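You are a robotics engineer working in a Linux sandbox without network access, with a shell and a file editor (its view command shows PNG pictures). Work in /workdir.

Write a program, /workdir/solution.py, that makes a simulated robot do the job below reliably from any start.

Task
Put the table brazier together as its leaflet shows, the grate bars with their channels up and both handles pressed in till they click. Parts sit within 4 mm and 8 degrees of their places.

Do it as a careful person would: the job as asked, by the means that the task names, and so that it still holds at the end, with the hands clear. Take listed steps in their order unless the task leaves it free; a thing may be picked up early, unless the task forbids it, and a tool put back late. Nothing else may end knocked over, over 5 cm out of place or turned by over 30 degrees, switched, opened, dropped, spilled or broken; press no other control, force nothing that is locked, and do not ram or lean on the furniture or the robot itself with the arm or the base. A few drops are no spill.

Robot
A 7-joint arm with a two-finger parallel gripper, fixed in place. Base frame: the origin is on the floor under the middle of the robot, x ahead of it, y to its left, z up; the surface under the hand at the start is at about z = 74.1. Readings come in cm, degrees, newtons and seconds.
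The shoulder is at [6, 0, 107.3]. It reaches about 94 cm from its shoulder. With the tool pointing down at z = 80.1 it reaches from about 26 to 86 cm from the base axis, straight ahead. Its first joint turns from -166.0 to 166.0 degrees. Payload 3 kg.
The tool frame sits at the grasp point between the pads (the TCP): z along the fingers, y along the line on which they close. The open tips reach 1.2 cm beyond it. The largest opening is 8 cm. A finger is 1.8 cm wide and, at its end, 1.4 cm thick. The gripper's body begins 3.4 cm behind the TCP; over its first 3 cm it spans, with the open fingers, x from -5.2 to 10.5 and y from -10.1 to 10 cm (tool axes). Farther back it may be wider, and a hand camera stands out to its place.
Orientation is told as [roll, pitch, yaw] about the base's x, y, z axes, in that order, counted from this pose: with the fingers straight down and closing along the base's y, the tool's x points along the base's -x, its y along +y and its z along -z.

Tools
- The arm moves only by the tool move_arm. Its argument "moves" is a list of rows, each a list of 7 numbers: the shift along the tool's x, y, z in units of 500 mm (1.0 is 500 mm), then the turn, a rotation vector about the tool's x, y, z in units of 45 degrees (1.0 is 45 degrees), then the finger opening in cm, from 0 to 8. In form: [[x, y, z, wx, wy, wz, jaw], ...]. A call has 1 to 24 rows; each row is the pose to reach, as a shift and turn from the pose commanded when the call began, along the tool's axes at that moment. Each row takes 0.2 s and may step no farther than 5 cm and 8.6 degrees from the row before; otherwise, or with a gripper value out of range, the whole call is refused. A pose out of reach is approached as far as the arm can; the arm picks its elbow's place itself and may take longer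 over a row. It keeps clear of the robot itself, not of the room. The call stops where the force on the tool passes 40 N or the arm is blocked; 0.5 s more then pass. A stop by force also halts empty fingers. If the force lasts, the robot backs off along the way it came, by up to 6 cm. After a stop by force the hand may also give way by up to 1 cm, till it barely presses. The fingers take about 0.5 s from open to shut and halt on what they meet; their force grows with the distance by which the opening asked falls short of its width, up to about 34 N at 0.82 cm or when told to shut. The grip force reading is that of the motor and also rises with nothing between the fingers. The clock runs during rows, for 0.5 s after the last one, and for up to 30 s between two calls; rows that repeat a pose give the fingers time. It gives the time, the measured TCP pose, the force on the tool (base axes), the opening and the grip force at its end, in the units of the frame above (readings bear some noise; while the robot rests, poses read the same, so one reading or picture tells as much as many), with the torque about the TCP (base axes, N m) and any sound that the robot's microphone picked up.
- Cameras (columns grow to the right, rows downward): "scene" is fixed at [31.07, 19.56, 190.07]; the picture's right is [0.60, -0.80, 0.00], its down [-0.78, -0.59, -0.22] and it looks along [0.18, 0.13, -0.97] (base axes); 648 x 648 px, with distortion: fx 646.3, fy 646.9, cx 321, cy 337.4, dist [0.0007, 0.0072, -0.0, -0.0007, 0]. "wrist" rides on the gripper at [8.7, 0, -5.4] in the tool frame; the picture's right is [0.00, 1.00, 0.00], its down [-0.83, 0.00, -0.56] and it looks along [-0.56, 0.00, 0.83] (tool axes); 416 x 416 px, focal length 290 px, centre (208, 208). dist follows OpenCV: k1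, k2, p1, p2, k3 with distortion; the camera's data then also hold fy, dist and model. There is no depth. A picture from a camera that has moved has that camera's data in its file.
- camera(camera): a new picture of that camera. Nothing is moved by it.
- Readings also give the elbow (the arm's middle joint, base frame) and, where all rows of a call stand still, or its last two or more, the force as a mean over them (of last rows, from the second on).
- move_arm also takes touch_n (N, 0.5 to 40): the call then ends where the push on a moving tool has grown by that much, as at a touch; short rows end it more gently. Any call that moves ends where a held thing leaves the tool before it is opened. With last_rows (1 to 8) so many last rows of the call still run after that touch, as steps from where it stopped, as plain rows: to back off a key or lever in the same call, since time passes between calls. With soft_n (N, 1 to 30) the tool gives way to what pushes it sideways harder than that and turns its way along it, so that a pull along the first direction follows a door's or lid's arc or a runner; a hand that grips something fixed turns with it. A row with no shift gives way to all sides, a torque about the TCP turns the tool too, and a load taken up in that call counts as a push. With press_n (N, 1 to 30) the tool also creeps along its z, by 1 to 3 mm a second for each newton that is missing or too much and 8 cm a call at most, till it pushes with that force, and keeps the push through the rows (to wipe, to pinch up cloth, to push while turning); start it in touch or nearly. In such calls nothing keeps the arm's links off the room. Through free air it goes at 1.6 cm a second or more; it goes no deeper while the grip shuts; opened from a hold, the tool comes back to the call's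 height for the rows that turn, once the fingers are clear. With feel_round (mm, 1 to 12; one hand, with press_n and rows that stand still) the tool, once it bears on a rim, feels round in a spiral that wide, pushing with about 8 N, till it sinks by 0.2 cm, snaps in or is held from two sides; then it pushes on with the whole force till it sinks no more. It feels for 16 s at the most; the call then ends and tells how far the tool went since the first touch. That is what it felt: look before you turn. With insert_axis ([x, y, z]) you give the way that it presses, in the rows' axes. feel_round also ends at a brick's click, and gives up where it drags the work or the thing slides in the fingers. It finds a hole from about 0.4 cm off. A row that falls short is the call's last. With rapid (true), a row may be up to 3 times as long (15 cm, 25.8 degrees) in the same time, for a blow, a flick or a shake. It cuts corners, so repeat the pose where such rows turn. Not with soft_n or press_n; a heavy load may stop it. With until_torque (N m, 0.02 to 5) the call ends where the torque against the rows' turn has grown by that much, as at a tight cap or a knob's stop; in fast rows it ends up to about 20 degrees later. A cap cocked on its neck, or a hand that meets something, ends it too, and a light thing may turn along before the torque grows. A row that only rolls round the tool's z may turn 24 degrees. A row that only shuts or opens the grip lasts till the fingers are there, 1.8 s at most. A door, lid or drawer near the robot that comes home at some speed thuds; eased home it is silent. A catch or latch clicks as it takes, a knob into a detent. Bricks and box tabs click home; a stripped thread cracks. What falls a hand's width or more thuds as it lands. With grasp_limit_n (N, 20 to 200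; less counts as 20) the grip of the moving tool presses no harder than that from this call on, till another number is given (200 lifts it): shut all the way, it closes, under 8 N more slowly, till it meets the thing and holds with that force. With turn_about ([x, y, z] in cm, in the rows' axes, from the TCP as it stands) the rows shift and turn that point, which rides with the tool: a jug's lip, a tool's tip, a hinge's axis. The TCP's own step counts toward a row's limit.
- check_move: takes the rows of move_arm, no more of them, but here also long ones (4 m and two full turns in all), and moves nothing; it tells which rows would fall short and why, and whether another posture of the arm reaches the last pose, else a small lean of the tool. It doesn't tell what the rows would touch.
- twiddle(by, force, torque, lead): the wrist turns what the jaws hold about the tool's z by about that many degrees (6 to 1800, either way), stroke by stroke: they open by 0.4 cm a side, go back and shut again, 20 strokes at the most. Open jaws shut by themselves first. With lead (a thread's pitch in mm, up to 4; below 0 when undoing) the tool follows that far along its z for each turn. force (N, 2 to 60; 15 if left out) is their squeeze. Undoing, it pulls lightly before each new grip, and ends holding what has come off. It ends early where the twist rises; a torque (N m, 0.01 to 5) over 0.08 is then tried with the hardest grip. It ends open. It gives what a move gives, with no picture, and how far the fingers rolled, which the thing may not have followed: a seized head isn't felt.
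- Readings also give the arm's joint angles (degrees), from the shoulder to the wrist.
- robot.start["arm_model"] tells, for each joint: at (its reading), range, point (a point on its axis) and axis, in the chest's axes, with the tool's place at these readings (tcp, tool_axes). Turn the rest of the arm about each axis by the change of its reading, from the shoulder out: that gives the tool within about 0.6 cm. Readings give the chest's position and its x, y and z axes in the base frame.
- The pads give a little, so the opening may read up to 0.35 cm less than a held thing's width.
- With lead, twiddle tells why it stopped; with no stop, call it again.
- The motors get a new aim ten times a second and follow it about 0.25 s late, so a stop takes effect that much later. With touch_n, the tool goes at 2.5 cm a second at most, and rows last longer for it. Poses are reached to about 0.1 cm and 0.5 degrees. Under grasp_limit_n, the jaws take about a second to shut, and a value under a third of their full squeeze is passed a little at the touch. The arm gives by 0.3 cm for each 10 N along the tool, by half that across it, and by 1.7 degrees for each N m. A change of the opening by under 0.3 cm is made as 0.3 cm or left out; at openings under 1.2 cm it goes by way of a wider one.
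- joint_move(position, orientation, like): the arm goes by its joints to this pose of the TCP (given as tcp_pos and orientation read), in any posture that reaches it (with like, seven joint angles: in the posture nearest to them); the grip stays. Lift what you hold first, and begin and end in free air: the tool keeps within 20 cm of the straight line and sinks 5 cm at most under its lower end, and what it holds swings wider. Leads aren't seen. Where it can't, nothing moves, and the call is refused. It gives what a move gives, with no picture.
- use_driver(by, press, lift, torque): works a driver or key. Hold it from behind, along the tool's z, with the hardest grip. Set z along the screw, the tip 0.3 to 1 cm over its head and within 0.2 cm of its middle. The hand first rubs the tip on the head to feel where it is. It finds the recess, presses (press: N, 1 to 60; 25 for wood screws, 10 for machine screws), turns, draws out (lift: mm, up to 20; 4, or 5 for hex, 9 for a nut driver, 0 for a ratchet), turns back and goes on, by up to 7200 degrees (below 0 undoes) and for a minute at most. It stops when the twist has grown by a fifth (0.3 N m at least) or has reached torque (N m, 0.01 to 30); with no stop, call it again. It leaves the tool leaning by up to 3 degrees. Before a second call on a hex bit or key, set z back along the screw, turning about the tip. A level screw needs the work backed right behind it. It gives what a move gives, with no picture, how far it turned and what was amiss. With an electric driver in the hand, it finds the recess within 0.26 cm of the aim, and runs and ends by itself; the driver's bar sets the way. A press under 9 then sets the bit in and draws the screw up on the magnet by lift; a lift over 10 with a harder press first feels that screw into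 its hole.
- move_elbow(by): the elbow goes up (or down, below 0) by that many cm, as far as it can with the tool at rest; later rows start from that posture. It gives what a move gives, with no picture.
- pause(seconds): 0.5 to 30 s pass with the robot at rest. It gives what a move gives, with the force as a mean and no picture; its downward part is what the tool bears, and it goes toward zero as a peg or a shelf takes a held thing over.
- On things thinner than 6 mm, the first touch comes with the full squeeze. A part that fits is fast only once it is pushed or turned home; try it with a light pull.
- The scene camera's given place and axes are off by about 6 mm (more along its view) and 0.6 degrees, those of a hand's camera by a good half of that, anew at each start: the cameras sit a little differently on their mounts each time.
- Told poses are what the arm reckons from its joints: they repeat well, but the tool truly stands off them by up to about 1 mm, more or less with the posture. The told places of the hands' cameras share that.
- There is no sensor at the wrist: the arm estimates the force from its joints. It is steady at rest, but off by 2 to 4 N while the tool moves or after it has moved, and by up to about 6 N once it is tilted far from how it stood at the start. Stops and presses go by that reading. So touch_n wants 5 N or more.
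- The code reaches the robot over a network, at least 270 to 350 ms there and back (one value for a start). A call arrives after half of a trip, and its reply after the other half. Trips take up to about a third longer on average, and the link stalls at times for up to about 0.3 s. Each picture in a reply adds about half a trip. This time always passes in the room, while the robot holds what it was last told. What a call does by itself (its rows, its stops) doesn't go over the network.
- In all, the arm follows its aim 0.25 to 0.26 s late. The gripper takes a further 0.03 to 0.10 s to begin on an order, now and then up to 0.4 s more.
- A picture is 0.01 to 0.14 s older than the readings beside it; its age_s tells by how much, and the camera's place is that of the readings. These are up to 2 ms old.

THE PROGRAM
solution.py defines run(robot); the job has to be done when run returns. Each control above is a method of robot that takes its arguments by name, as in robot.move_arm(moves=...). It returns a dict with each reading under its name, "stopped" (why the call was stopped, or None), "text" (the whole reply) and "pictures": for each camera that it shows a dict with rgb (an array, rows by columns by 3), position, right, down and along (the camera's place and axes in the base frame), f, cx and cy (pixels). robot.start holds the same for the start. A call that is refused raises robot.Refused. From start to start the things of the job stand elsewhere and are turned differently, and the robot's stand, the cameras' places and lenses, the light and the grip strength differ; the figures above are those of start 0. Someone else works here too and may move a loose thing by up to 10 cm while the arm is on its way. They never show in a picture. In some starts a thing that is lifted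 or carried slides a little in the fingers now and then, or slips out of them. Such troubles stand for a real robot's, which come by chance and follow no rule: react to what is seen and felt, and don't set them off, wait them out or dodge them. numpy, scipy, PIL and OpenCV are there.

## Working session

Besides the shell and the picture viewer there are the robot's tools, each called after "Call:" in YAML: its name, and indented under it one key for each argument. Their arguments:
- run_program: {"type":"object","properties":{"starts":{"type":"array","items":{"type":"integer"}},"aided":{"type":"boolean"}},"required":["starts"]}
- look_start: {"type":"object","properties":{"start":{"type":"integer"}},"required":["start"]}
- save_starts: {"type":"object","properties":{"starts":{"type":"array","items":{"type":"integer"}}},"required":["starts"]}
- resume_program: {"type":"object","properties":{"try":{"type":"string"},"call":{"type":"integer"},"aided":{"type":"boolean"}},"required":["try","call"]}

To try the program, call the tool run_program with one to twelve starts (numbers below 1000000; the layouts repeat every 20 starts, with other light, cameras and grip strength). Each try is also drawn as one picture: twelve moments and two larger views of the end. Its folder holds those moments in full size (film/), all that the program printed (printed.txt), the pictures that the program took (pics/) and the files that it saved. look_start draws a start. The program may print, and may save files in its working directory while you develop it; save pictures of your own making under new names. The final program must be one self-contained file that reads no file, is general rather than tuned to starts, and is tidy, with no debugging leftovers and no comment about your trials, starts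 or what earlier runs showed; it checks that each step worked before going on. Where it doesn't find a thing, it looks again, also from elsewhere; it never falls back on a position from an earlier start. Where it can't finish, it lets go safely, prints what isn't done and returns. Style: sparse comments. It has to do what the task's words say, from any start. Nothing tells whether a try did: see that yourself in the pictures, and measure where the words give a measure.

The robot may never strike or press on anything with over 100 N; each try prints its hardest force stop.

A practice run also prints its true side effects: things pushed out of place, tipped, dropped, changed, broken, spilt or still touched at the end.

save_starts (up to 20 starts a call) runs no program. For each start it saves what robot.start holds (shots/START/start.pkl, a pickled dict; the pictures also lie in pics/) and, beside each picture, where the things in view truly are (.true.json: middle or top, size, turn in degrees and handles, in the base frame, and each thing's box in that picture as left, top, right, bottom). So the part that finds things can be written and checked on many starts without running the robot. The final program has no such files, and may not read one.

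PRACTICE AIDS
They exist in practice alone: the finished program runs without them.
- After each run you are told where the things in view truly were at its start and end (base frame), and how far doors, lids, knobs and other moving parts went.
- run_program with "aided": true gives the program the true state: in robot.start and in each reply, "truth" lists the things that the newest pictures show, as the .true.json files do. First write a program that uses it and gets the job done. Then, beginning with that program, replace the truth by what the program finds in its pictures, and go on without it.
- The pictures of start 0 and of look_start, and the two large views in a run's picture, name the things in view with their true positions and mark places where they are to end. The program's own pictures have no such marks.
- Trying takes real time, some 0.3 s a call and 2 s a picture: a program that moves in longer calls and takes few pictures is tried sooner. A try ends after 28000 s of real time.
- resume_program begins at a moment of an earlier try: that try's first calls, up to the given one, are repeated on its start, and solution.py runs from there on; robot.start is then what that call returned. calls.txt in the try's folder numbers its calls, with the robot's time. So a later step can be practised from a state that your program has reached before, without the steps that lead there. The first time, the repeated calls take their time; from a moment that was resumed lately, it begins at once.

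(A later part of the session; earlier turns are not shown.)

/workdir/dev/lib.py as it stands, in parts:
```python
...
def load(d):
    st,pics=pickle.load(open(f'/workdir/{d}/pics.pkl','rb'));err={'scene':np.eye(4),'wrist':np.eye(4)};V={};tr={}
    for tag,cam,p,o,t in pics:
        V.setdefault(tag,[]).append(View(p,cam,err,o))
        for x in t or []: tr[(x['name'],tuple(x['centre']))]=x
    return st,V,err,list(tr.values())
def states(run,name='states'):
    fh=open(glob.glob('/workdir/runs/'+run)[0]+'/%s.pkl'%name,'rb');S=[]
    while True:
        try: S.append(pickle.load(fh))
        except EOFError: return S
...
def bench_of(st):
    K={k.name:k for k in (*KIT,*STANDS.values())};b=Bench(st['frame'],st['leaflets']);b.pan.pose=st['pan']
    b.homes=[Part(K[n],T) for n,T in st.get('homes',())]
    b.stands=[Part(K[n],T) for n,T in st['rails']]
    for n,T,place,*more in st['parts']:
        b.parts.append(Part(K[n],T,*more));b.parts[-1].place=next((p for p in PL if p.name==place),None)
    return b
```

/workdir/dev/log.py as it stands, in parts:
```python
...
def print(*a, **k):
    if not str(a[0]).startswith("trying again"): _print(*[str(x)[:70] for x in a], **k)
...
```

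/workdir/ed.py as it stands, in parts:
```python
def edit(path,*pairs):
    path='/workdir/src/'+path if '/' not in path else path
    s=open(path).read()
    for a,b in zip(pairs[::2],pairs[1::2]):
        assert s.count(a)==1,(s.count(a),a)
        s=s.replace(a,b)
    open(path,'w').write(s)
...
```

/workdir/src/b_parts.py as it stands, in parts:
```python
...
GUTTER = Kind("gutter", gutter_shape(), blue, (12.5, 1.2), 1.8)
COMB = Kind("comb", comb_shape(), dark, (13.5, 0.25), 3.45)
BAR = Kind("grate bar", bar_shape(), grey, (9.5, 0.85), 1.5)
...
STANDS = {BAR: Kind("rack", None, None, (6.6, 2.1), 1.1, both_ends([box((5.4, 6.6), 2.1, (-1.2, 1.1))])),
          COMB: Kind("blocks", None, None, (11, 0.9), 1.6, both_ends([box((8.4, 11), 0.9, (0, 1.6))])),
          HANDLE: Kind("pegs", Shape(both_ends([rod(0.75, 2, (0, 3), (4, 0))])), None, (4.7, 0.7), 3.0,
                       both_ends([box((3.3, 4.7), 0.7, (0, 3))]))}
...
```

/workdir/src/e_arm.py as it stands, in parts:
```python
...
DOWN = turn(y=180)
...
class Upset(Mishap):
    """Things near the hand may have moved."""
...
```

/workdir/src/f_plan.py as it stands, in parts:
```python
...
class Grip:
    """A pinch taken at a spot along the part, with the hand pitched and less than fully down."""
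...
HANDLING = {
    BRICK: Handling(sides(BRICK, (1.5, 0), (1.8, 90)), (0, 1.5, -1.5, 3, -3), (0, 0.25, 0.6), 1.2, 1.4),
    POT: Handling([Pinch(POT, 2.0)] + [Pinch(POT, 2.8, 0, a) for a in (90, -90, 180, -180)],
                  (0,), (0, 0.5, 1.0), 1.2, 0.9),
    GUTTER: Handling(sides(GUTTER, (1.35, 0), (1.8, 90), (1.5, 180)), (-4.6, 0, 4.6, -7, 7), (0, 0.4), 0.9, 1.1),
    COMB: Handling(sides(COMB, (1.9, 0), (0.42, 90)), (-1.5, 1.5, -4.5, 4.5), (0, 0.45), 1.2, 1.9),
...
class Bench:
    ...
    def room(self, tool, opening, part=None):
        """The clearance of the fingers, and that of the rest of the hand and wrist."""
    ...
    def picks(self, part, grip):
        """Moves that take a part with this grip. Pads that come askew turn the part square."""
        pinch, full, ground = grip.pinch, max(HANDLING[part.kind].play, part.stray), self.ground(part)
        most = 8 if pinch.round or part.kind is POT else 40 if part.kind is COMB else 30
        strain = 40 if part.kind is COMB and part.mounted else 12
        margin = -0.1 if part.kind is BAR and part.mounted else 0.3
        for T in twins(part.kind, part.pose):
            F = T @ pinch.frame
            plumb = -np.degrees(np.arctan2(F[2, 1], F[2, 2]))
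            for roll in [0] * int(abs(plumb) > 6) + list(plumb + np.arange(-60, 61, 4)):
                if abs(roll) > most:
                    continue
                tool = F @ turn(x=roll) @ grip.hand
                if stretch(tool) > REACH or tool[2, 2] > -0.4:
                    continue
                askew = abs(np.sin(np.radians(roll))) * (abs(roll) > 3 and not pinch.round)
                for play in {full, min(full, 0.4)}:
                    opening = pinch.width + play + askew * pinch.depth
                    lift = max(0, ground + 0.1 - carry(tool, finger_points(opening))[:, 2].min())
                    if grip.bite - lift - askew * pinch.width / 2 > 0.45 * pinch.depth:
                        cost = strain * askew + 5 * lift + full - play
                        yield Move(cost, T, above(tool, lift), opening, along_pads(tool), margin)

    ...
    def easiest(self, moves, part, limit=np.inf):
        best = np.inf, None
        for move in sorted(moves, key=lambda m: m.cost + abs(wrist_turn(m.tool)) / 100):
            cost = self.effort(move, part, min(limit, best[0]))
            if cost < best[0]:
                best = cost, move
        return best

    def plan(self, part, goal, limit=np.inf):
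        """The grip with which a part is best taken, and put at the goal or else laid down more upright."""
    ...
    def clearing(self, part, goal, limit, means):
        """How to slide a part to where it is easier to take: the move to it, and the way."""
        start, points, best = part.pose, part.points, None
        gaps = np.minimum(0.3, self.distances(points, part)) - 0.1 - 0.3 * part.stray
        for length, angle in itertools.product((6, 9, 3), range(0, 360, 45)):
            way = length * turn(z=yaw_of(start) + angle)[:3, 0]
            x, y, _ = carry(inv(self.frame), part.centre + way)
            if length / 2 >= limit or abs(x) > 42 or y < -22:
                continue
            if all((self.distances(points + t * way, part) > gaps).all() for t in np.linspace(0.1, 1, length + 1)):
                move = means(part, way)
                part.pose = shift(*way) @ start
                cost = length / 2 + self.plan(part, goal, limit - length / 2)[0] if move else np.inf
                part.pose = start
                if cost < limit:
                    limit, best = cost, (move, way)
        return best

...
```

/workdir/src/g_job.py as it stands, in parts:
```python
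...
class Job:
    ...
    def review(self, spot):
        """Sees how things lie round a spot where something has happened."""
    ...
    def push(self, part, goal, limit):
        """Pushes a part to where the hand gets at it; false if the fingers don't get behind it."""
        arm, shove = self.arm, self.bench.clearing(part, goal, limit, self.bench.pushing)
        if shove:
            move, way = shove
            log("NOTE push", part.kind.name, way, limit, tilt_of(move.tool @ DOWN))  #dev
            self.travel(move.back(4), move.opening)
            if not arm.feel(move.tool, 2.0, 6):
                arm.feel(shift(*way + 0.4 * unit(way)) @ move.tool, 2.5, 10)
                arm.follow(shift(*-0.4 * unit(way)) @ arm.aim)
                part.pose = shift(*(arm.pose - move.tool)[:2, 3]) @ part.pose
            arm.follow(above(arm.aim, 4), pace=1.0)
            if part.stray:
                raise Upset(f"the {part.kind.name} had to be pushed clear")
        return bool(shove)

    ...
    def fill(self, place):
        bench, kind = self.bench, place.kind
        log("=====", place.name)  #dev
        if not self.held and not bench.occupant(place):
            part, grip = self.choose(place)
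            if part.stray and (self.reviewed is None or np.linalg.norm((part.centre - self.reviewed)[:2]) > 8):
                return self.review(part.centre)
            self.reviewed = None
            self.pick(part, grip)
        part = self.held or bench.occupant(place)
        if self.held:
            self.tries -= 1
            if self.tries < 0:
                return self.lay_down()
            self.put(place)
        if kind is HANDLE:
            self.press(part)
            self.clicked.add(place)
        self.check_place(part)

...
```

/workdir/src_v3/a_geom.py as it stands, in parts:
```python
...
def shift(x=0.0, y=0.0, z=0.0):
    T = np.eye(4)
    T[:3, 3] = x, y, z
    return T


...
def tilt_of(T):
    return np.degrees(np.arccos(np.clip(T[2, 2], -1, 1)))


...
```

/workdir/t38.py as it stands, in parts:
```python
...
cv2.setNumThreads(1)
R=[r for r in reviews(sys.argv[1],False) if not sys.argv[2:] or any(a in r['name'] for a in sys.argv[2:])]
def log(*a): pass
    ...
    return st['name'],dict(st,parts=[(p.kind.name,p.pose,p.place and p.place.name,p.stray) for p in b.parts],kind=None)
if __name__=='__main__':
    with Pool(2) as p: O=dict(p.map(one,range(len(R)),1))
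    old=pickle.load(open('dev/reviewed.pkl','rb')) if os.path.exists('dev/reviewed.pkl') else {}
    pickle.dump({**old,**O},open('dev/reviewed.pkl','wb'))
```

View /workdir/v/a.png

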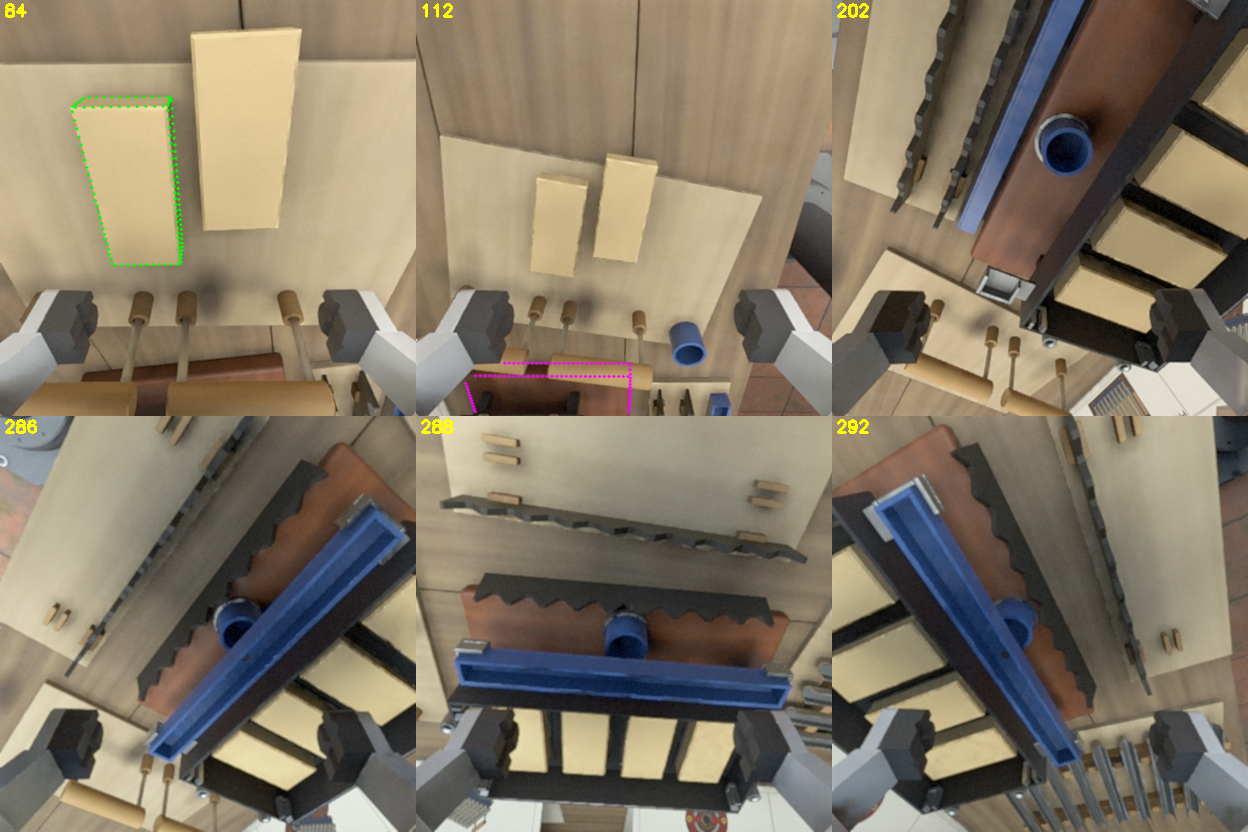

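```bash
cd /workdir && python3 - <<'E'
from ed import *
edit('f_plan.py','margin = -0.1 if part.kind is BAR and part.mounted else 0.3','margin = -0.1 if part.kind is BAR and part.mounted else 0.3 if part.mounted else 0.5',
'if length / 2 >= limit or','if length / 3 >= limit or','cost = length / 2 + self.plan(part, goal, limit - length / 2)[0]','cost = length / 3 + self.plan(part, goal, limit - length / 3)[0]')
edit('g_job.py','''            if part.stray:
                raise Upset(f"the {part.kind.name} had to be pushed clear")
''','''            self.review(part.centre)
''')
E
cat > t40.py <<'E'
import sys
sys.argv[1:]=['none']
exec(open('/workdir/t38.py').read().split("if __name__")[0].replace("R=[r for","R=[r for",1)) if 0 else None
src=open('/workdir/t38.py').read();exec(src[:src.rindex("if __name__")])
O=pickle.load(open('dev/reviewed.pkl','rb'))
cases=[('36',states('028_start36')[-1]),('13',states('028_start13')[-1]),('21',O['026/21#260']),('6',O['026/6#73'])]
PITCHES=tuple(range(-52,53,4))
def one(c):
    name,st=c;b=bench_of(st);part=[p for p in b.parts if p.stray][0];h=HANDLING[part.kind];out=[]
    for variant in ('asis','no other/pulled'):
        if variant!='asis':
            b.parts=[p for p in b.parts if p is part or p.kind is not part.kind or p.place]
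            if part.kind is GUTTER:
                for p in b.parts+b.stands:
                    if p.kind in(COMB,STANDS[COMB]): p.pose=shift(*-4.2*b.frame[:3,1])@p.pose
        res=[]
        for pinch in h.pinches:
            for spot in np.linspace(-1,1,19)*(part.kind.half[0]-.3):
                for pitch in PITCHES:
                    for hi in (0,.4,.8,1.2):
                        g=Grip(pinch,spot,pitch,hi)
                        if g.bite<.3: continue
                        g.bite+=.3*pinch.depth
                        c,m=b.easiest(b.picks(part,g),part)
                        if m: res.append((round(c),int(pinch.tilt[0]),round(float(spot),1),pitch,hi,round(tilt_of(m.tool@DOWN)),np.round(b.room(m.tool,m.opening,part),1).tolist()))
        print(name,part.kind.name,variant,len(res),sorted(res)[:3],flush=True)
with Pool(2) as p: p.map(one,cases,1)
E
export OMP_NUM_THREADS=1 OPENBLAS_NUM_THREADS=1; time timeout 550 python3 t40.py; ./lg.sh 023_start72 "gutter" "comb 2" m | grep "mv#" | sed 's/.*F \[/F [/' | cut -c1-60 | sed -n '4,9p;16,22p'
```

```text
13 comb asis 0 []
F [0.1 0.9 0.3] M [-0.06 0.28 -0.19] jaw 2.8 2.81 0.1 {'touc
F [0. 0.6 0.4] M [-0.24 0.24 -0.19] jaw 0.0 2.38 33.5 
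F [0. 1.2 -0.6] M [-0.28 -0.14 -0.13] jaw 0.0 2.37 32.5 
F [0.9 1.7 -1.5] M [-0.33 0.28 0.08] jaw 0.0 2.37 33.5 
F [0. 1.7 -1.4] M [-0.46 -0.06 -0.09] jaw 0.0 2.37 32.9 
F [0. 1.4 -2.1] M [-0.45 -0.08 -0.09] jaw 0.0 2.37 32.5 
F [-0.6 0.4 -0.6] M [-0.08 -0.01 -0.03] jaw 8.0 7.98 0.0 
F [0.3 0.8 -1.5] M [-0.09 0.07 -0.01] jaw 8.0 7.98 0.1 
F [0.3 1.1 0.9] M [-0.3 0.22 0.02] jaw 4.0 3.98 0.1 
F [0. 0.1 0.7] M [-0.23 0.12 0.02] jaw 1.96 1.98 0.1 
F [0.3 1.9 0. ] M [-0.26 0.09 -0.06] jaw 1.96 1.98 0.1 {'tou
F [-1. 1.5 0.2] M [-0.06 -0.03 0.12] jaw 0.0 0.49 33.3 
F [-0.8 1.1 -2.1] M [-0.15 -0.06 -0.23] jaw 0.0 0.49 32.6 
real	9m10.009s
user	0m0.723s
sys	0m0.140s
```

```bash
cd /workdir; pkill -f t40.py; ls; wc -l src/*.py; cat src/g_job.py
```

```text
build.py
dev
ed.py
geo.py
lg.sh
lst.py
mont.py
o1.txt
o2.txt
pics
runs
shots
show.py
sm.py
solution.py
src
src_v1
src_v2
src_v3
start0
t1.py
t10.py
t11.py
t12.py
t13.py
t14.py
t15.py
t16.py
t17.py
t18.py
t19.py
t2.py
t20.py
t21.py
t22.py
t23.py
t24.py
t25.py
t26.py
t27.py
t28.py
t29.py
t3.py
t30.py
t31.py
t32.py
t33.py
t34.py
t35.py
t36.py
t37.py
t38.py
t39.py
t4.py
t40.py
t5.py
t6.py
t7.py
t8.py
t9.py
v
  187 src/a_geom.py
  127 src/b_parts.py
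  328 src/c_view.py
  189 src/d_find.py
  156 src/e_arm.py
  424 src/f_plan.py
  578 src/g_job.py
 1989 total


# ---------------------------------------------------------------- the job

# Camera stations in the pan's frame: target, heading, slant and distance.
STATIONS = [((32, -12, 0), 0, 8, 30), ((30, 1, 0), 0, 20, 30), ((7, 0, 7), 0, 25, 22), ((7, 0, 7), -65, 25, 22),
            ((0, -17, 0), 0, 12, 30), ((-7, 0, 7), 0, 25, 22), ((-30, 1, 0), 0, 20, 30), ((-32, -12, 0), 0, 8, 30),
            ((-30, -7, 0), 90, 20, 30), ((-7, 0, 7), 90, 35, 22), ((0, -17, 0), 90, 10, 30), ((7, 0, 7), 90, 5, 22),
            ((30, -7, 0), 90, 20, 30)]
UPRIGHT = [1, 1, 1, 0.01, 0.01, 2]
NUDGES = ((0, 0), (0, 0), (0.12, 0), (-0.12, 0), (0, 0.12), (0, -0.12))


class Job:
    def __init__(self, robot):
        self.robot, self.arm = robot, Arm(robot)
        self.errors = {"scene": np.eye(4), "wrist": np.eye(4)}
        self.bench = self.held = self.hold = self.pinch = self.reviewed = None
        self.clicked, self.doubts, self.tries = set(), [], 0

    # -- moving

    def travel(self, target, jaw=None):
        arm, top = self.arm, self.bench.frame[2, 3] + CEILING
        if abs(arm.reading["joint angles"][2]) > 85 and not self.held and abs(target - arm.aim).max() > 12:
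            log("NOTE unwind")  #dev
            arm.unwind(top)
        try:
            self.go_round(target, jaw)
        except Stuck:
            log("NOTE stuck")  #dev
            arm.unwind(top)
            self.go_round(target, jaw)

    def go_round(self, target, jaw):
        """Goes to the target, with a load no higher than it takes to clear everything."""
        arm, bench = self.arm, self.bench
        jaw = arm.jaw if jaw is None or self.held else jaw
        openings = {arm.opening} if self.held or abs(jaw - arm.opening) < 0.5 else {arm.opening, jaw}

        def free(T):
            gaps = [min(bench.room(T, opening, self.held)) for opening in openings]
            if self.held:
                gaps.append(bench.distances(carry(T @ self.hold, self.held.kind.shape.points), self.held).min())
            return min(gaps) > 1.0

        change = untwist(inv(arm.aim) @ target)
        shares = np.linspace(0, 1, int(np.linalg.norm(change[:3]) / 2 + np.linalg.norm(change[3:]) / 8) + 3)
        low, top = min(arm.aim[2, 3], target[2, 3]), bench.frame[2, 3] + CEILING
        if not self.held and len(shares) > 11:
            low = max(low, top - 8)
        for height in [*np.arange(low, top, 1.5), top]:
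            start, end = (above(T, max(0, height - T[2, 3])) for T in (arm.aim, target))
            if all(free(T) for T in between(start, end, shares)):
                break
        start = above(start, min(0, top - start[2, 3]))
        if jaw != arm.jaw and start[2, 3] > arm.aim[2, 3]:
            arm.follow(start)
        way = [T for T, other in ((start, arm.aim), (end, target)) if abs(T[2, 3] - other[2, 3]) > 0.2]
        arm.follow(*way, target, jaw=jaw)

    def within_reach(self, pose):
        excess = wrist_turn(pose) - np.clip(wrist_turn(pose), -140, 140)
        pose = level(pose[:3, 3], -excess) @ shift(*-pose[:3, 3]) @ pose
        for _ in range(40):
            if stretch(pose) > REACH - 2:
                pose = shift(*unit(SHOULDER[:2] - pose[:2, 3])) @ pose
            elif stretch(pose) < 29:
                pose = shift(*unit(pose[:2, 3] - SHOULDER[:2])) @ pose
            elif min(self.bench.room(pose, 8)) < 1 and pose[2, 3] < self.bench.frame[2, 3] + CEILING - 1:
                pose = above(pose, 1)
            else:
                break
        return pose

    # -- looking

    def look(self):
        picture = self.robot.camera(camera="wrist")["pictures"]["wrist"]
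        return View(picture, "wrist", self.errors, self.arm.opening)

    def look_from(self, pose):
        if self.bench:
            self.travel(self.within_reach(pose), 8)
        else:
            self.arm.follow(pose, jaw=8)
        return self.look()

    def look_along(self, part, yaw, aside, height):
        frame = level(part.centre, yaw)
        aside *= np.sign(frame[:2, 1] @ frame[:2, 3]) * (1 if stretch(frame @ DOWN) < 36 else -1)
        ahead = min(0, 6.5 - part.kind.half[0])
        return self.look_from(frame @ shift(ahead, aside, part.kind.height / 2 + height) @ DOWN)

    def overview(self, heading, offsets=(30, 0, -30)):
        side = 1 if azimuth(self.arm.pose[:3, 3]) > heading else -1
        headings = [heading + side * a for a in offsets]
        targets = [carry(level([*SHOULDER[:2], BENCH_GUESS], a), [55, 0, 0]) for a in headings]
        return [self.look_from(looking(target, a, 28, 50)) for target, a in zip(targets, headings)]

    def tour(self, stations):
        frame = self.bench.frame
        order = 1 if carry(inv(frame), self.arm.pose[:3, 3])[0] > 0 else -1
        return [self.look_from(looking(carry(frame, target), yaw_of(frame) + 90 + yaw, slant, distance))
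                for target, yaw, slant, distance in stations[::order]][::order]

    def circle(self, spot):
        """Pictures of a spot from all the sides that the wrist allows."""
        x, y, _ = carry(inv(self.bench.pan.pose), spot)
        height = 6 if abs(x) < 20 and y > -12 else 1
        target = [*spot[:2], self.bench.frame[2, 3] + height]
        return [self.look_from(looking(target, azimuth(spot) + yaw, slant, 29 - height))
                for yaw, slant in ((-60, 30), (0, 32), (30, 2), (60, 30), (125, 25))]

    # -- keeping track of things

    def prepare(self):
        scene = View(self.robot.start["pictures"]["scene"], "scene", self.errors)
        heading = azimuth(seen_spot(scene, BENCH_GUESS))
        for offsets in ((30, 0, -30), (-45, -15, 15, 45), (70, 55, -55, -70)):
            wide = self.overview(heading, offsets)
            find_fingers(wide)
            quality, pan = find_pan(wide, BENCH_GUESS)
            log("pan", quality, untwist(pan))  #dev
            if quality > 0.38:
                break
        else:
            raise Mishap("the pan was not found")
        self.bench = Bench(pan, find_leaflets(wide, pan))
        views = self.tour(STATIONS)
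        close = [view for view, station in zip(views, STATIONS) if station[0][2]]
        pan = fit(PAN, pan, wide + close, UPRIGHT, spreads=(5, 3))
        pan = calibrate(PAN, pan, wide + close, UPRIGHT, [0.5] * 6)
        log("calibrated", untwist(self.errors["wrist"]), untwist(pan), support(PAN, pan, close))  #dev
        self.bench = Bench(pan, find_leaflets(wide, pan))
        self.take_stock(wide + [view for view in views if view not in close])
        self.bench.homes = [Part(p.kind, p.pose) for p in self.bench.parts if tilt_of(p.pose) < 4]

    def take_stock(self, views):
        """Adds the missing parts that the pictures show standing on the trays."""
        bench, found = self.bench, []

        def wanted(T):
            beside = (abs((inv(bench.pan.pose) @ T)[:2, 3]) > (15.7, 11.5)).any()
            return beside and bench.before_leaflets(T[:3, 3]) > 1

        for kind in filter(bench.lacks, KIT):
            frame = above(bench.frame, STANDING.get(kind, TRAY))
            screens = [(PAN.shape, bench.pan.pose)]
            found += [(q, kind, T) for q, T in find_parts(kind, views, frame, KIT[kind], screens, wanted)]
        for quality, kind, T in sorted(found, key=first, reverse=True):
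            taken = any(max(overlap(kind, T, p.kind, p.pose), overlap(p.kind, p.pose, kind, T)) > 0.3
                        for p in bench.parts)
            if quality > (0.64 if kind is BRICK else 0.41) and not taken and bench.lacks(kind):
                bench.parts.append(Part(kind, T))
                bench.stands += [Part(STANDS[kind], T)] if kind in STANDS else []
                log("stock", kind.name, quality, untwist(inv(bench.frame) @ T)[:3], tilt_of(T))  #dev

    def survey(self):
        """Finds the pan and the parts on the trays anew."""
        log("NOTE survey")  #dev
        bench = self.bench
        views = self.find_pan_again() + self.tour([station for station in STATIONS if not station[0][2]])
        bench.parts, bench.stands = [p for p in bench.parts if p.place], []
        self.take_stock(views)
        if any(map(bench.lacks, KIT)):
            self.find_strays(views + self.tour([station for station in STATIONS if station[0][2]]))

    def review(self, spot):
        """Sees how things lie round a spot where something has happened."""
        bench, known, views = self.bench, list(self.bench.parts), self.circle(spot)
        log_review(self, spot, views)  #dev
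        self.reviewed = spot
        self.check_pan(views)
        self.find_strays(views)
        unsure = [part for part in known if not self.recheck(part, views)]
        if unsure:
            bench.parts = [part for part in bench.parts if part not in unsure]
            self.find_strays(views, unsure)
        for part in unsure:
            there = support(part.kind.plain(), part.pose, views, bench.screens(part)) > 0.4
            log("NOTE unsure", part.kind.name, there)  #dev
            if there and bench.lacks(part.kind) and bench.can_lie(part):
                bench.parts.append(part)

    def recheck(self, part, views):
        """Follows a part that may have been nudged or rolled; false if the pictures leave it in doubt."""
        kind, screens = part.kind.plain(), self.bench.screens(part)
        if exposure(kind, part.pose, views, screens) < (2 if part.place else 1.2):
            return True
        T = fit(kind, part.pose, views, ANY_POSE, screens, (2, 1.3))
        quality = support(kind, T, views, screens)
        if part.kind is BAR:
            rolled = [(support(kind, S, views, screens) - 0.03, S) for S in rolled_fits(BAR, T, views, screens)]
            quality, T = max([(quality, T)] + rolled, key=first)
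        seen = quality > (0.5 if part.kind is HANDLE else 0.62)
        change = np.linalg.norm(carry(T, kind.shape.corners) - carry(part.pose, kind.shape.corners), axis=1).mean()
        if seen and (part.stray or change > 0.3):
            part.pose, part.stray = T, part.stray or not part.mounted or tilt_of(T) > 10
            self.bench.assign(part)
        log("  recheck", kind.name, quality, tilt_of(T), part.stray, part.place and part.place.name)  #dev
        return seen

    def find_strays(self, views, unsure=()):
        """Adds the missing parts that the pictures show, however they lie."""
        bench = self.bench
        for kind in KIT:
            while bench.lacks(kind):
                screens = bench.screens(None)
                poses = find_anywhere(kind, views, screens, bench.may_be_part)
                poses += [T for p in unsure if p.kind is kind for T in rolled_fits(kind, p.pose, views, screens)]
                sign, part = self.likeliest(kind, poses, views)
                log("NOTE sign", kind.name, sign)  #dev
                if sign > 0.1:
                    close = nearest(views, part.pose) if sign > 0.7 else self.circle(part.centre)
                    poses = rolled_fits(kind, part.pose, close, screens)
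                    poses += [] if sign > 0.7 else find_anywhere(kind, close, screens, bench.may_be_part)
                    sign, part = self.likeliest(kind, poses, close)
                    part and log_fit("stray", part, part.pose, close, screens, sign)  #dev
                if sign < (0.45 if kind is BAR else 0.3):
                    break
                bench.parts.append(part)
                bench.assign(part)
                log("NOTE found", sign, carry(inv(bench.pan.pose), part.centre).round(), round(tilt_of(part.pose)), part.place and part.place.name or "")  #dev

    def likeliest(self, kind, poses, views):
        parts = filter(self.bench.can_lie, (Part(kind, twins(kind, T)[0], stray=True) for T in poses))
        return max(((evidence(kind, p.pose, nearest(views, p.pose), self.bench.screens(p)), p) for p in parts),
                   key=first, default=(0, None))

    def find_pan_again(self):
        pan = self.bench.pan
        wide = self.overview(azimuth(pan.centre))
        if not self.check_pan(wide):
            screens = self.bench.screens(pan)
            tries = [settle(PAN, pan.pose @ turn(z=yaw), wide, grid((11, 0.5), (11, 0.5), 0, 0, 0, (4, 2)),
                            [1, 1, 0.01, 0.01, 0.01, 2], slack=4) for yaw in range(-30, 31, 10)]
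            self.bench.move_pan(max(tries, key=first)[1])
            log("NOTE pan refound", max(tries, key=first)[0])  #dev
        return wide

    def check_pan(self, views):
        """Follows the pan, which slides easily; false if the pictures don't show it nearby."""
        pan, sigma = self.bench.pan, [0.03, 0.03, 0.001, 0.001, 0.001, 0.05]
        screens = self.bench.screens(pan)
        T = fit(PAN, pan.pose, views, sigma, screens, (2, 1.3))
        quality = support(PAN, T, views, screens)
        better, moved = settle(PAN, T, views, grid((1.2, 0.1), (1.2, 0.1), 0, 0, 0, (3, 0.75)), sigma, screens)
        if better > max(quality + 0.06, 0.4):
            quality, T = better, moved
        before = pan.pose  #dev
        if quality > 0.35:
            self.bench.move_pan(T)
        log_fit("pan", pan, before, views, screens, quality)  #dev
        return quality > 0.35

    def refit(self, part, views):
        """Finds a part near its known pose; false if the newest picture doesn't show it there."""
        screens = self.bench.screens(part)
        kind = part.kind.plain() if self.bench.over_pan(part) else part.kind
        sigma = (1, 1, 0.3, 5, 3, 3) if len(views) > 1 else (1, 1, 0.03, 0.7, 0.2, 3)
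        offsets = grid((0.8, 0.1), (0.6, 0.075), 0, 0, 0, (1.5, 0.75))
        before = part.pose  #dev
        part.pose = settle(kind, part.pose, views, offsets, sigma, screens)[1]
        quality = support(kind, part.pose, views[-1:], screens)
        log_fit("refit", part, before, views, screens, quality)  #dev
        return quality > (0.35 if kind.cue else 0.5)

    def check_hold(self):
        """Finds how the part sits in the fingers: it may be askew, or have slid."""
        if not self.arm.squeezes():
            raise Slip("the fingers are empty")
        part, pinch, view = self.held, self.pinch, self.look()
        kind, screens = part.kind.plain(), [(PAN.shape, self.bench.pan.pose)]
        frame = view.tool @ self.hold @ pinch.frame
        askew = np.degrees(np.arcsin((self.hold @ pinch.frame)[1, 2]))
        rolls, sigma = [askew], [0.15, 0.01, 0.15, 0.1, 2, 0.1]
        if pinch.round or self.arm.opening > pinch.width + 0.03:
            rolls = range(-14, 15, 2) if pinch.round else np.linspace(askew, 0, int(abs(askew) / 4) + 1)
            sigma = [0.15, 0.05, 0.15, 3, 2, 0.3]
        starts = [frame @ turn(x=roll) @ inv(pinch.frame) for roll in rolls]
        before = starts[len(starts) // 2]
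        pads = view.tool @ shift(z=0.5)
        local = inv(pads) @ before
        slides = inv(local) @ shift(z=0.45) @ grid((0.3, 0.1), 0, (0.55, 0.08), 0, (9, 1)) @ local
        starts += [search(kind, before, [view], slides, 3, screens)[0][1]]
        starts += [pads @ shift(z=z) @ local for z in (0.3, 0.6)]

        def merit(T):
            x, _, z, _, pitch, _ = untwist(inv(pads) @ T @ inv(local))
            return support(kind, T, [view], screens) - 0.02 * (3 * abs(x) + max(z, -4 * z) + abs(pitch) / 8)

        part.pose = max((fit(kind, T, [view], sigma, screens, (4, 2.5, 1.5)) for T in starts), key=merit)
        log_fit("hold", part, before, [view], screens, support(kind, part.pose, [view], screens))  #dev
        self.hold = inv(view.tool) @ part.pose
        return view

    # -- taking

    def choose(self, place, shoves=4):
        """The loose part that is easiest to bring to a place, and the grip for it. Strays go first."""
        bench, goal = self.bench, self.bench.pan.pose @ place.pose
        loose = [p for p in bench.parts if p.kind is place.kind and not p.place]
        loose = sorted([p for p in loose if p.stray] or loose, key=lambda p: np.linalg.norm(p.centre - SHOULDER))
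        if not loose:
            raise Mishap(f"no {place.kind.name} was found")
        limit, part, grip = np.inf, loose[0], None
        for rank, other in enumerate(loose):
            cost, found = bench.plan(other, goal, limit - rank)
            if found:
                limit, part, grip = cost + rank, other, found
        if (grip is None or grip.awkward) and shoves:
            if self.pull_tray(part) if part.mounted else self.push(part, goal, limit) or self.drag(part, goal, limit):
                return self.choose(place, shoves - 1)
        if grip is None:
            raise Mishap(f"the hand can't get at the {place.kind.name}")
        log("plan", limit, grip.pinch.tilt, untwist(grip.hand @ DOWN)[[0, 2, 4]])  #dev
        return part, grip

    def push(self, part, goal, limit):
        """Pushes a part to where the hand gets at it; false if the fingers don't get behind it."""
        arm, shove = self.arm, self.bench.clearing(part, goal, limit, self.bench.pushing)
        if shove:
            move, way = shove
            log("NOTE push", part.kind.name, way, limit, tilt_of(move.tool @ DOWN))  #dev
            self.travel(move.back(4), move.opening)
            if not arm.feel(move.tool, 2.0, 6):
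                arm.feel(shift(*way + 0.4 * unit(way)) @ move.tool, 2.5, 10)
                arm.follow(shift(*-0.4 * unit(way)) @ arm.aim)
                part.pose = shift(*(arm.pose - move.tool)[:2, 3]) @ part.pose
            arm.follow(above(arm.aim, 4), pace=1.0)
            self.review(part.centre)
        return bool(shove)

    def drag(self, part, goal, limit):
        """Slides a brick by its top, a little at a time, and no more once its tray comes along."""
        bench, shove = self.bench, self.bench.clearing(part, goal, limit, self.bench.dragging)
        if shove:
            log("NOTE drag", part.kind.name, shove[1], limit)  #dev
            before = np.array([p.centre for p in bench.parts])
            self.rub(shove[0], 3 * unit(shove[1]), 5)
            self.survey()
            shifts = [np.linalg.norm(before - p.centre, axis=1).min() for p in bench.parts if p.kind is HANDLE]
            bench.may_drag = max(shifts, default=0) < 1
            log("NOTE tray", np.array(shifts))  #dev
        return bool(shove)

    def pull_tray(self, part):
        """Draws a tray a little toward the robot if its part is too far off or too near the pan."""
        pulls = self.bench.pulls[part.kind]
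        needed = part.kind is COMB or np.linalg.norm(part.centre - SHOULDER) > 80
        shove = needed and len(pulls) < 1 + (part.kind is BAR) and self.bench.tray_pull(part)
        if shove:
            log("NOTE pull", part.kind.name, shove[1], tilt_of(shove[0].tool @ DOWN))  #dev
            pulls.append((shove[0], self.rub(*shove, 12)))
            self.survey()
        return bool(shove)

    def return_rack(self):
        pulls = self.bench.pulls[BAR]
        if len(pulls) > 1 and not any(p.kind is BAR and not p.place for p in self.bench.parts):
            (move, way), (_, earlier) = pulls.pop(), pulls.pop()
            move.tool = shift(*way) @ move.tool
            self.rub(move, -way - earlier, 12)

    def rub(self, move, way, force):
        arm = self.arm
        self.travel(move.back(4), move.opening)
        arm.feel(move.back(-0.7), 1.5, 6)
        gone = arm.rub(way, force) if arm.pose[2, 3] < move.tool[2, 3] + 0.4 else 0 * way
        arm.follow(above(arm.aim, 4), pace=1.0)
        return gone

    def approach(self, part, grip):
        move = self.bench.easiest(self.bench.picks(part, grip), part)[1]
        if move is None:
            raise Mishap(f"the {part.kind.name} can't be taken as planned")
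        log("   lean", tilt_of(move.tool @ DOWN), "wrist", wrist_turn(move.tool), stretch(move.tool), move.opening, np.array(self.bench.room(move.tool, move.opening, part)))  #dev
        return move

    def aim_at(self, part, grip):
        """Finds a part on its tray exactly, from two sides."""
        views = [self.look_along(part, heading_of(self.approach(part, grip).tool), 4, 8)]
        if self.refit(part, views):
            move = self.approach(part, grip)
            self.travel(move.back(grip.pinch.depth + 2), max(move.opening, 4))
            if self.refit(part, views + [self.look()]):
                return
        self.bench.parts.remove(part)
        raise Mishap(f"the {part.kind.name} is not where it was")

    def pick(self, part, grip):
        arm, pinch = self.arm, grip.pinch
        if not part.stray:
            self.aim_at(part, grip)
        move = self.approach(part, grip)
        if part.stray or abs(untwist(inv(arm.aim) @ move.tool)[3:]).max() > 8:
            self.travel(move.back(pinch.depth + 2), move.opening)
        arm.follow(move.back(pinch.depth + 0.5), jaw=move.opening)
        if not arm.feel(move.tool, 2.0, 7) or np.linalg.norm((arm.pose - move.tool)[:3, 3]) < 0.3:
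            arm.grip(0)
        if not (arm.squeezes() and pinch.width - 0.3 < arm.opening < max(pinch.width + 0.2, move.opening - 0.3)):
            self.bench.failed.append(move.tool)
            arm.grip(move.opening)
            arm.follow(move.back(pinch.depth + 1.5), pace=1.0)
            raise Upset(f"the fingers did not get round the {part.kind.name}")
        self.held, self.pinch, self.hold = part, pinch, pinch.centred(inv(arm.pose) @ move.pose)
        self.tries = 2 * grip.direct
        arm.follow(above(arm.aim, 3), pace=1.0)
        if abs((self.hold @ pinch.frame)[1, 2]) > 0.06 or part.stray:
            self.check_hold()

    # -- putting

    def put(self, place):
        arm, bench, part = self.arm, self.bench, self.held
        kind, depth = part.kind, HANDLING[part.kind].seat
        move = bench.easiest(bench.puts(part, bench.pan.pose @ place.pose, self.hold, self.pinch), part)[1]
        if move is None:
            raise Mishap(f"the {kind.name} can't be set down as it is held")
        seat = inv(bench.pan.pose) @ move.pose
        log("put", untwist(inv(place.pose) @ seat), np.array(bench.room(move.tool, move.opening, part)), stretch(move.tool), wrist_turn(move.tool))  #dev
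        hover = RIM - BOARD if kind is POT else depth + 1.3
        self.travel(above(move.tool, hover))
        arm.heard = ""
        slack = {HANDLE: 1.5, BRICK: 0.2}.get(kind, 0.3)
        for attempt, nudge in enumerate(NUDGES):
            if not self.check_pan([self.check_hold()]):
                self.find_pan_again()
                raise Mishap("the pan was not where it had been")
            tool = bench.pan.pose @ seat @ shift(*nudge) @ inv(self.hold)
            arm.follow(above(tool, depth + 0.7), pace=1.5)
            arm.follow(above(tool, depth + 0.3))
            arm.feel(above(tool, -0.2), 1.2, 6)
            log("seated", arm.pose[2, 3] - tool[2, 3], arm.force)  #dev
            if arm.pose[2, 3] > tool[2, 3] + slack and (kind is POT or attempt) and kind is not BAR:
                arm.wriggle()
                log("seated", arm.pose[2, 3] - tool[2, 3], arm.force, "wriggled")  #dev
            if arm.pose[2, 3] < tool[2, 3] + slack:
                part.pose, part.stray = bench.pan.pose @ place.pose, True
                return self.let_go(move.way, 0.25 if kind in (BAR, BRICK, GUTTER) else 0.4)
            arm.follow(above(tool, hover), pace=1.0)
        raise Upset(f"the {kind.name} does not go in")

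    def let_go(self, way, play):
        arm, self.held = self.arm, None
        arm.send([above(arm.pose, 0.03)])
        arm.grip(max(self.pinch.width, arm.opening) + play)
        arm.follow(shift(*max(2.5, self.pinch.depth + 1) * way) @ arm.aim, pace=0.6)

    def press(self, part):
        """Presses a handle with the shut fingers till it clicks."""
        arm = self.arm

        def clicked():
            return "snap" in arm.heard or "click" in arm.heard

        for spot in (0, 3, -3):
            tool = level(carry(part.pose, [spot, 0, HANDLE.height + 1.2]), heading_of(arm.aim)) @ DOWN
            self.travel(above(tool, 2.5), 0.0)
            arm.feel(above(tool, -1), 1.2, 6)
            for _ in range(10):
                if arm.force[2] < 27:
                    arm.send([above(arm.aim, -0.1), above(arm.aim, -0.2)], press_n=30)
            if not clicked():
                arm.send([above(arm.aim, -0.1 * step) for step in range(1, 16)])
            log("pressed", arm.pose[2, 3] - tool[2, 3], arm.force, arm.heard)  #dev
            arm.follow(above(tool, 3), pace=1.0)
            if clicked():
                return
        raise Upset("the handle did not click")

    def check_place(self, part):
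        """Looks from two sides whether a part sits in its place, and its neighbours still do."""
        bench, kind = self.bench, part.kind
        heading = yaw_of(bench.frame) + 90 if kind is POT else heading_of(self.arm.aim)
        views = [self.look_along(part, heading, aside, 6.5) for aside in (-3.5, 3.5)]
        self.check_pan(views)
        beside = [p for p in bench.others(part) if p.kind is kind and np.linalg.norm(p.centre - part.centre) < 7]
        for other in [part] + beside:
            place, before = other.place, other.pose
            seen = self.refit(other, views)
            log("placed", kind.name, seen, untwist(inv(before) @ other.pose))  #dev
            if not (seen and bench.assign(other)):
                other.place, other.pose = place, before
                raise Upset(f"a {kind.name} does not sit right")

    def lay_down(self):
        """Lays what is held aside, as upright as the hand can."""
        arm, bench, part = self.arm, self.bench, self.held
        rests = bench.rests(part, bench.pan.pose @ self.undone()[0].pose)
        move = bench.easiest(bench.lays(rests, self.hold, self.pinch), part)[1]
        if move is None:
            raise Mishap(f"there is no room to lay the {part.kind.name} down")
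        log("NOTE lay", carry(inv(bench.pan.pose), move.pose[:3, 3]).round(), round(tilt_of(move.pose)), "lean", round(tilt_of(move.tool @ DOWN)))  #dev
        bench.failed.append(move.tool)
        self.travel(above(move.tool, 3))
        self.check_hold()
        arm.feel(move.pose @ inv(self.hold), 2.0, 6)
        bench.parts.remove(part)
        self.doubts.append(carry(move.pose, part.kind.middle))
        self.let_go(move.way, 0.6)

    # -- the whole

    def undone(self):
        return [place for place in PLACES if not (self.bench and self.bench.occupant(place))
                or place.kind is HANDLE and place not in self.clicked]

    def fill(self, place):
        bench, kind = self.bench, place.kind
        log("=====", place.name)  #dev
        if not self.held and not bench.occupant(place):
            part, grip = self.choose(place)
            if part.stray and (self.reviewed is None or np.linalg.norm((part.centre - self.reviewed)[:2]) > 8):
                return self.review(part.centre)
            self.reviewed = None
            self.pick(part, grip)
        part = self.held or bench.occupant(place)
        if self.held:
            self.tries -= 1
            if self.tries < 0:
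                return self.lay_down()
            self.put(place)
        if kind is HANDLE:
            self.press(part)
            self.clicked.add(place)
        self.check_place(part)

    def step(self):
        if self.held:
            return self.fill(self.undone()[0])
        if self.doubts:
            return self.review(self.doubts.pop())
        if any(map(self.bench.lacks, KIT)):
            self.survey()
        self.return_rack()
        for place in self.undone()[:1]:
            self.fill(place)

    def assemble(self):
        self.prepare()
        steps = collections.Counter()
        while (self.undone() or self.doubts) and steps[len(self.undone())] < 20:
            steps[len(self.undone())] += 1
            save_state(self)  #dev
            try:
                self.step()
            except Mishap as mishap:
                print(f"trying again: {mishap}")
                log("MISHAP", mishap)  #dev
                if isinstance(mishap, Upset):
                    self.doubts = [self.arm.pose[:3, 3]]
                if isinstance(mishap, Slip) and self.held:
                    self.bench.parts.remove(self.held)
                    self.held = None

    def withdraw(self):
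        """Lays down what is still held, and takes the hand away from the work."""
        if self.held:
            self.lay_down()
        if self.bench:
            heading = azimuth(self.bench.pan.centre)
            self.travel(level([*SHOULDER[:2], self.bench.frame[2, 3] + CEILING], heading) @ shift(40) @ DOWN, 8)


def run(robot):
    robot = Spy(robot)  #dev
    job = Job(robot)
    job.prepare = (lambda: 0) if restore(job) else job.prepare  #dev
    for stage in (job.assemble, job.withdraw):
        try:
            stage()
        except (Mishap, robot.Refused) as problem:
            print(f"stopped: {problem}")
        log_truth(job)  #dev
    left = ", ".join(place.name for place in job.undone())
    print(f"not done: {left}" if left else "the brazier is assembled")
```

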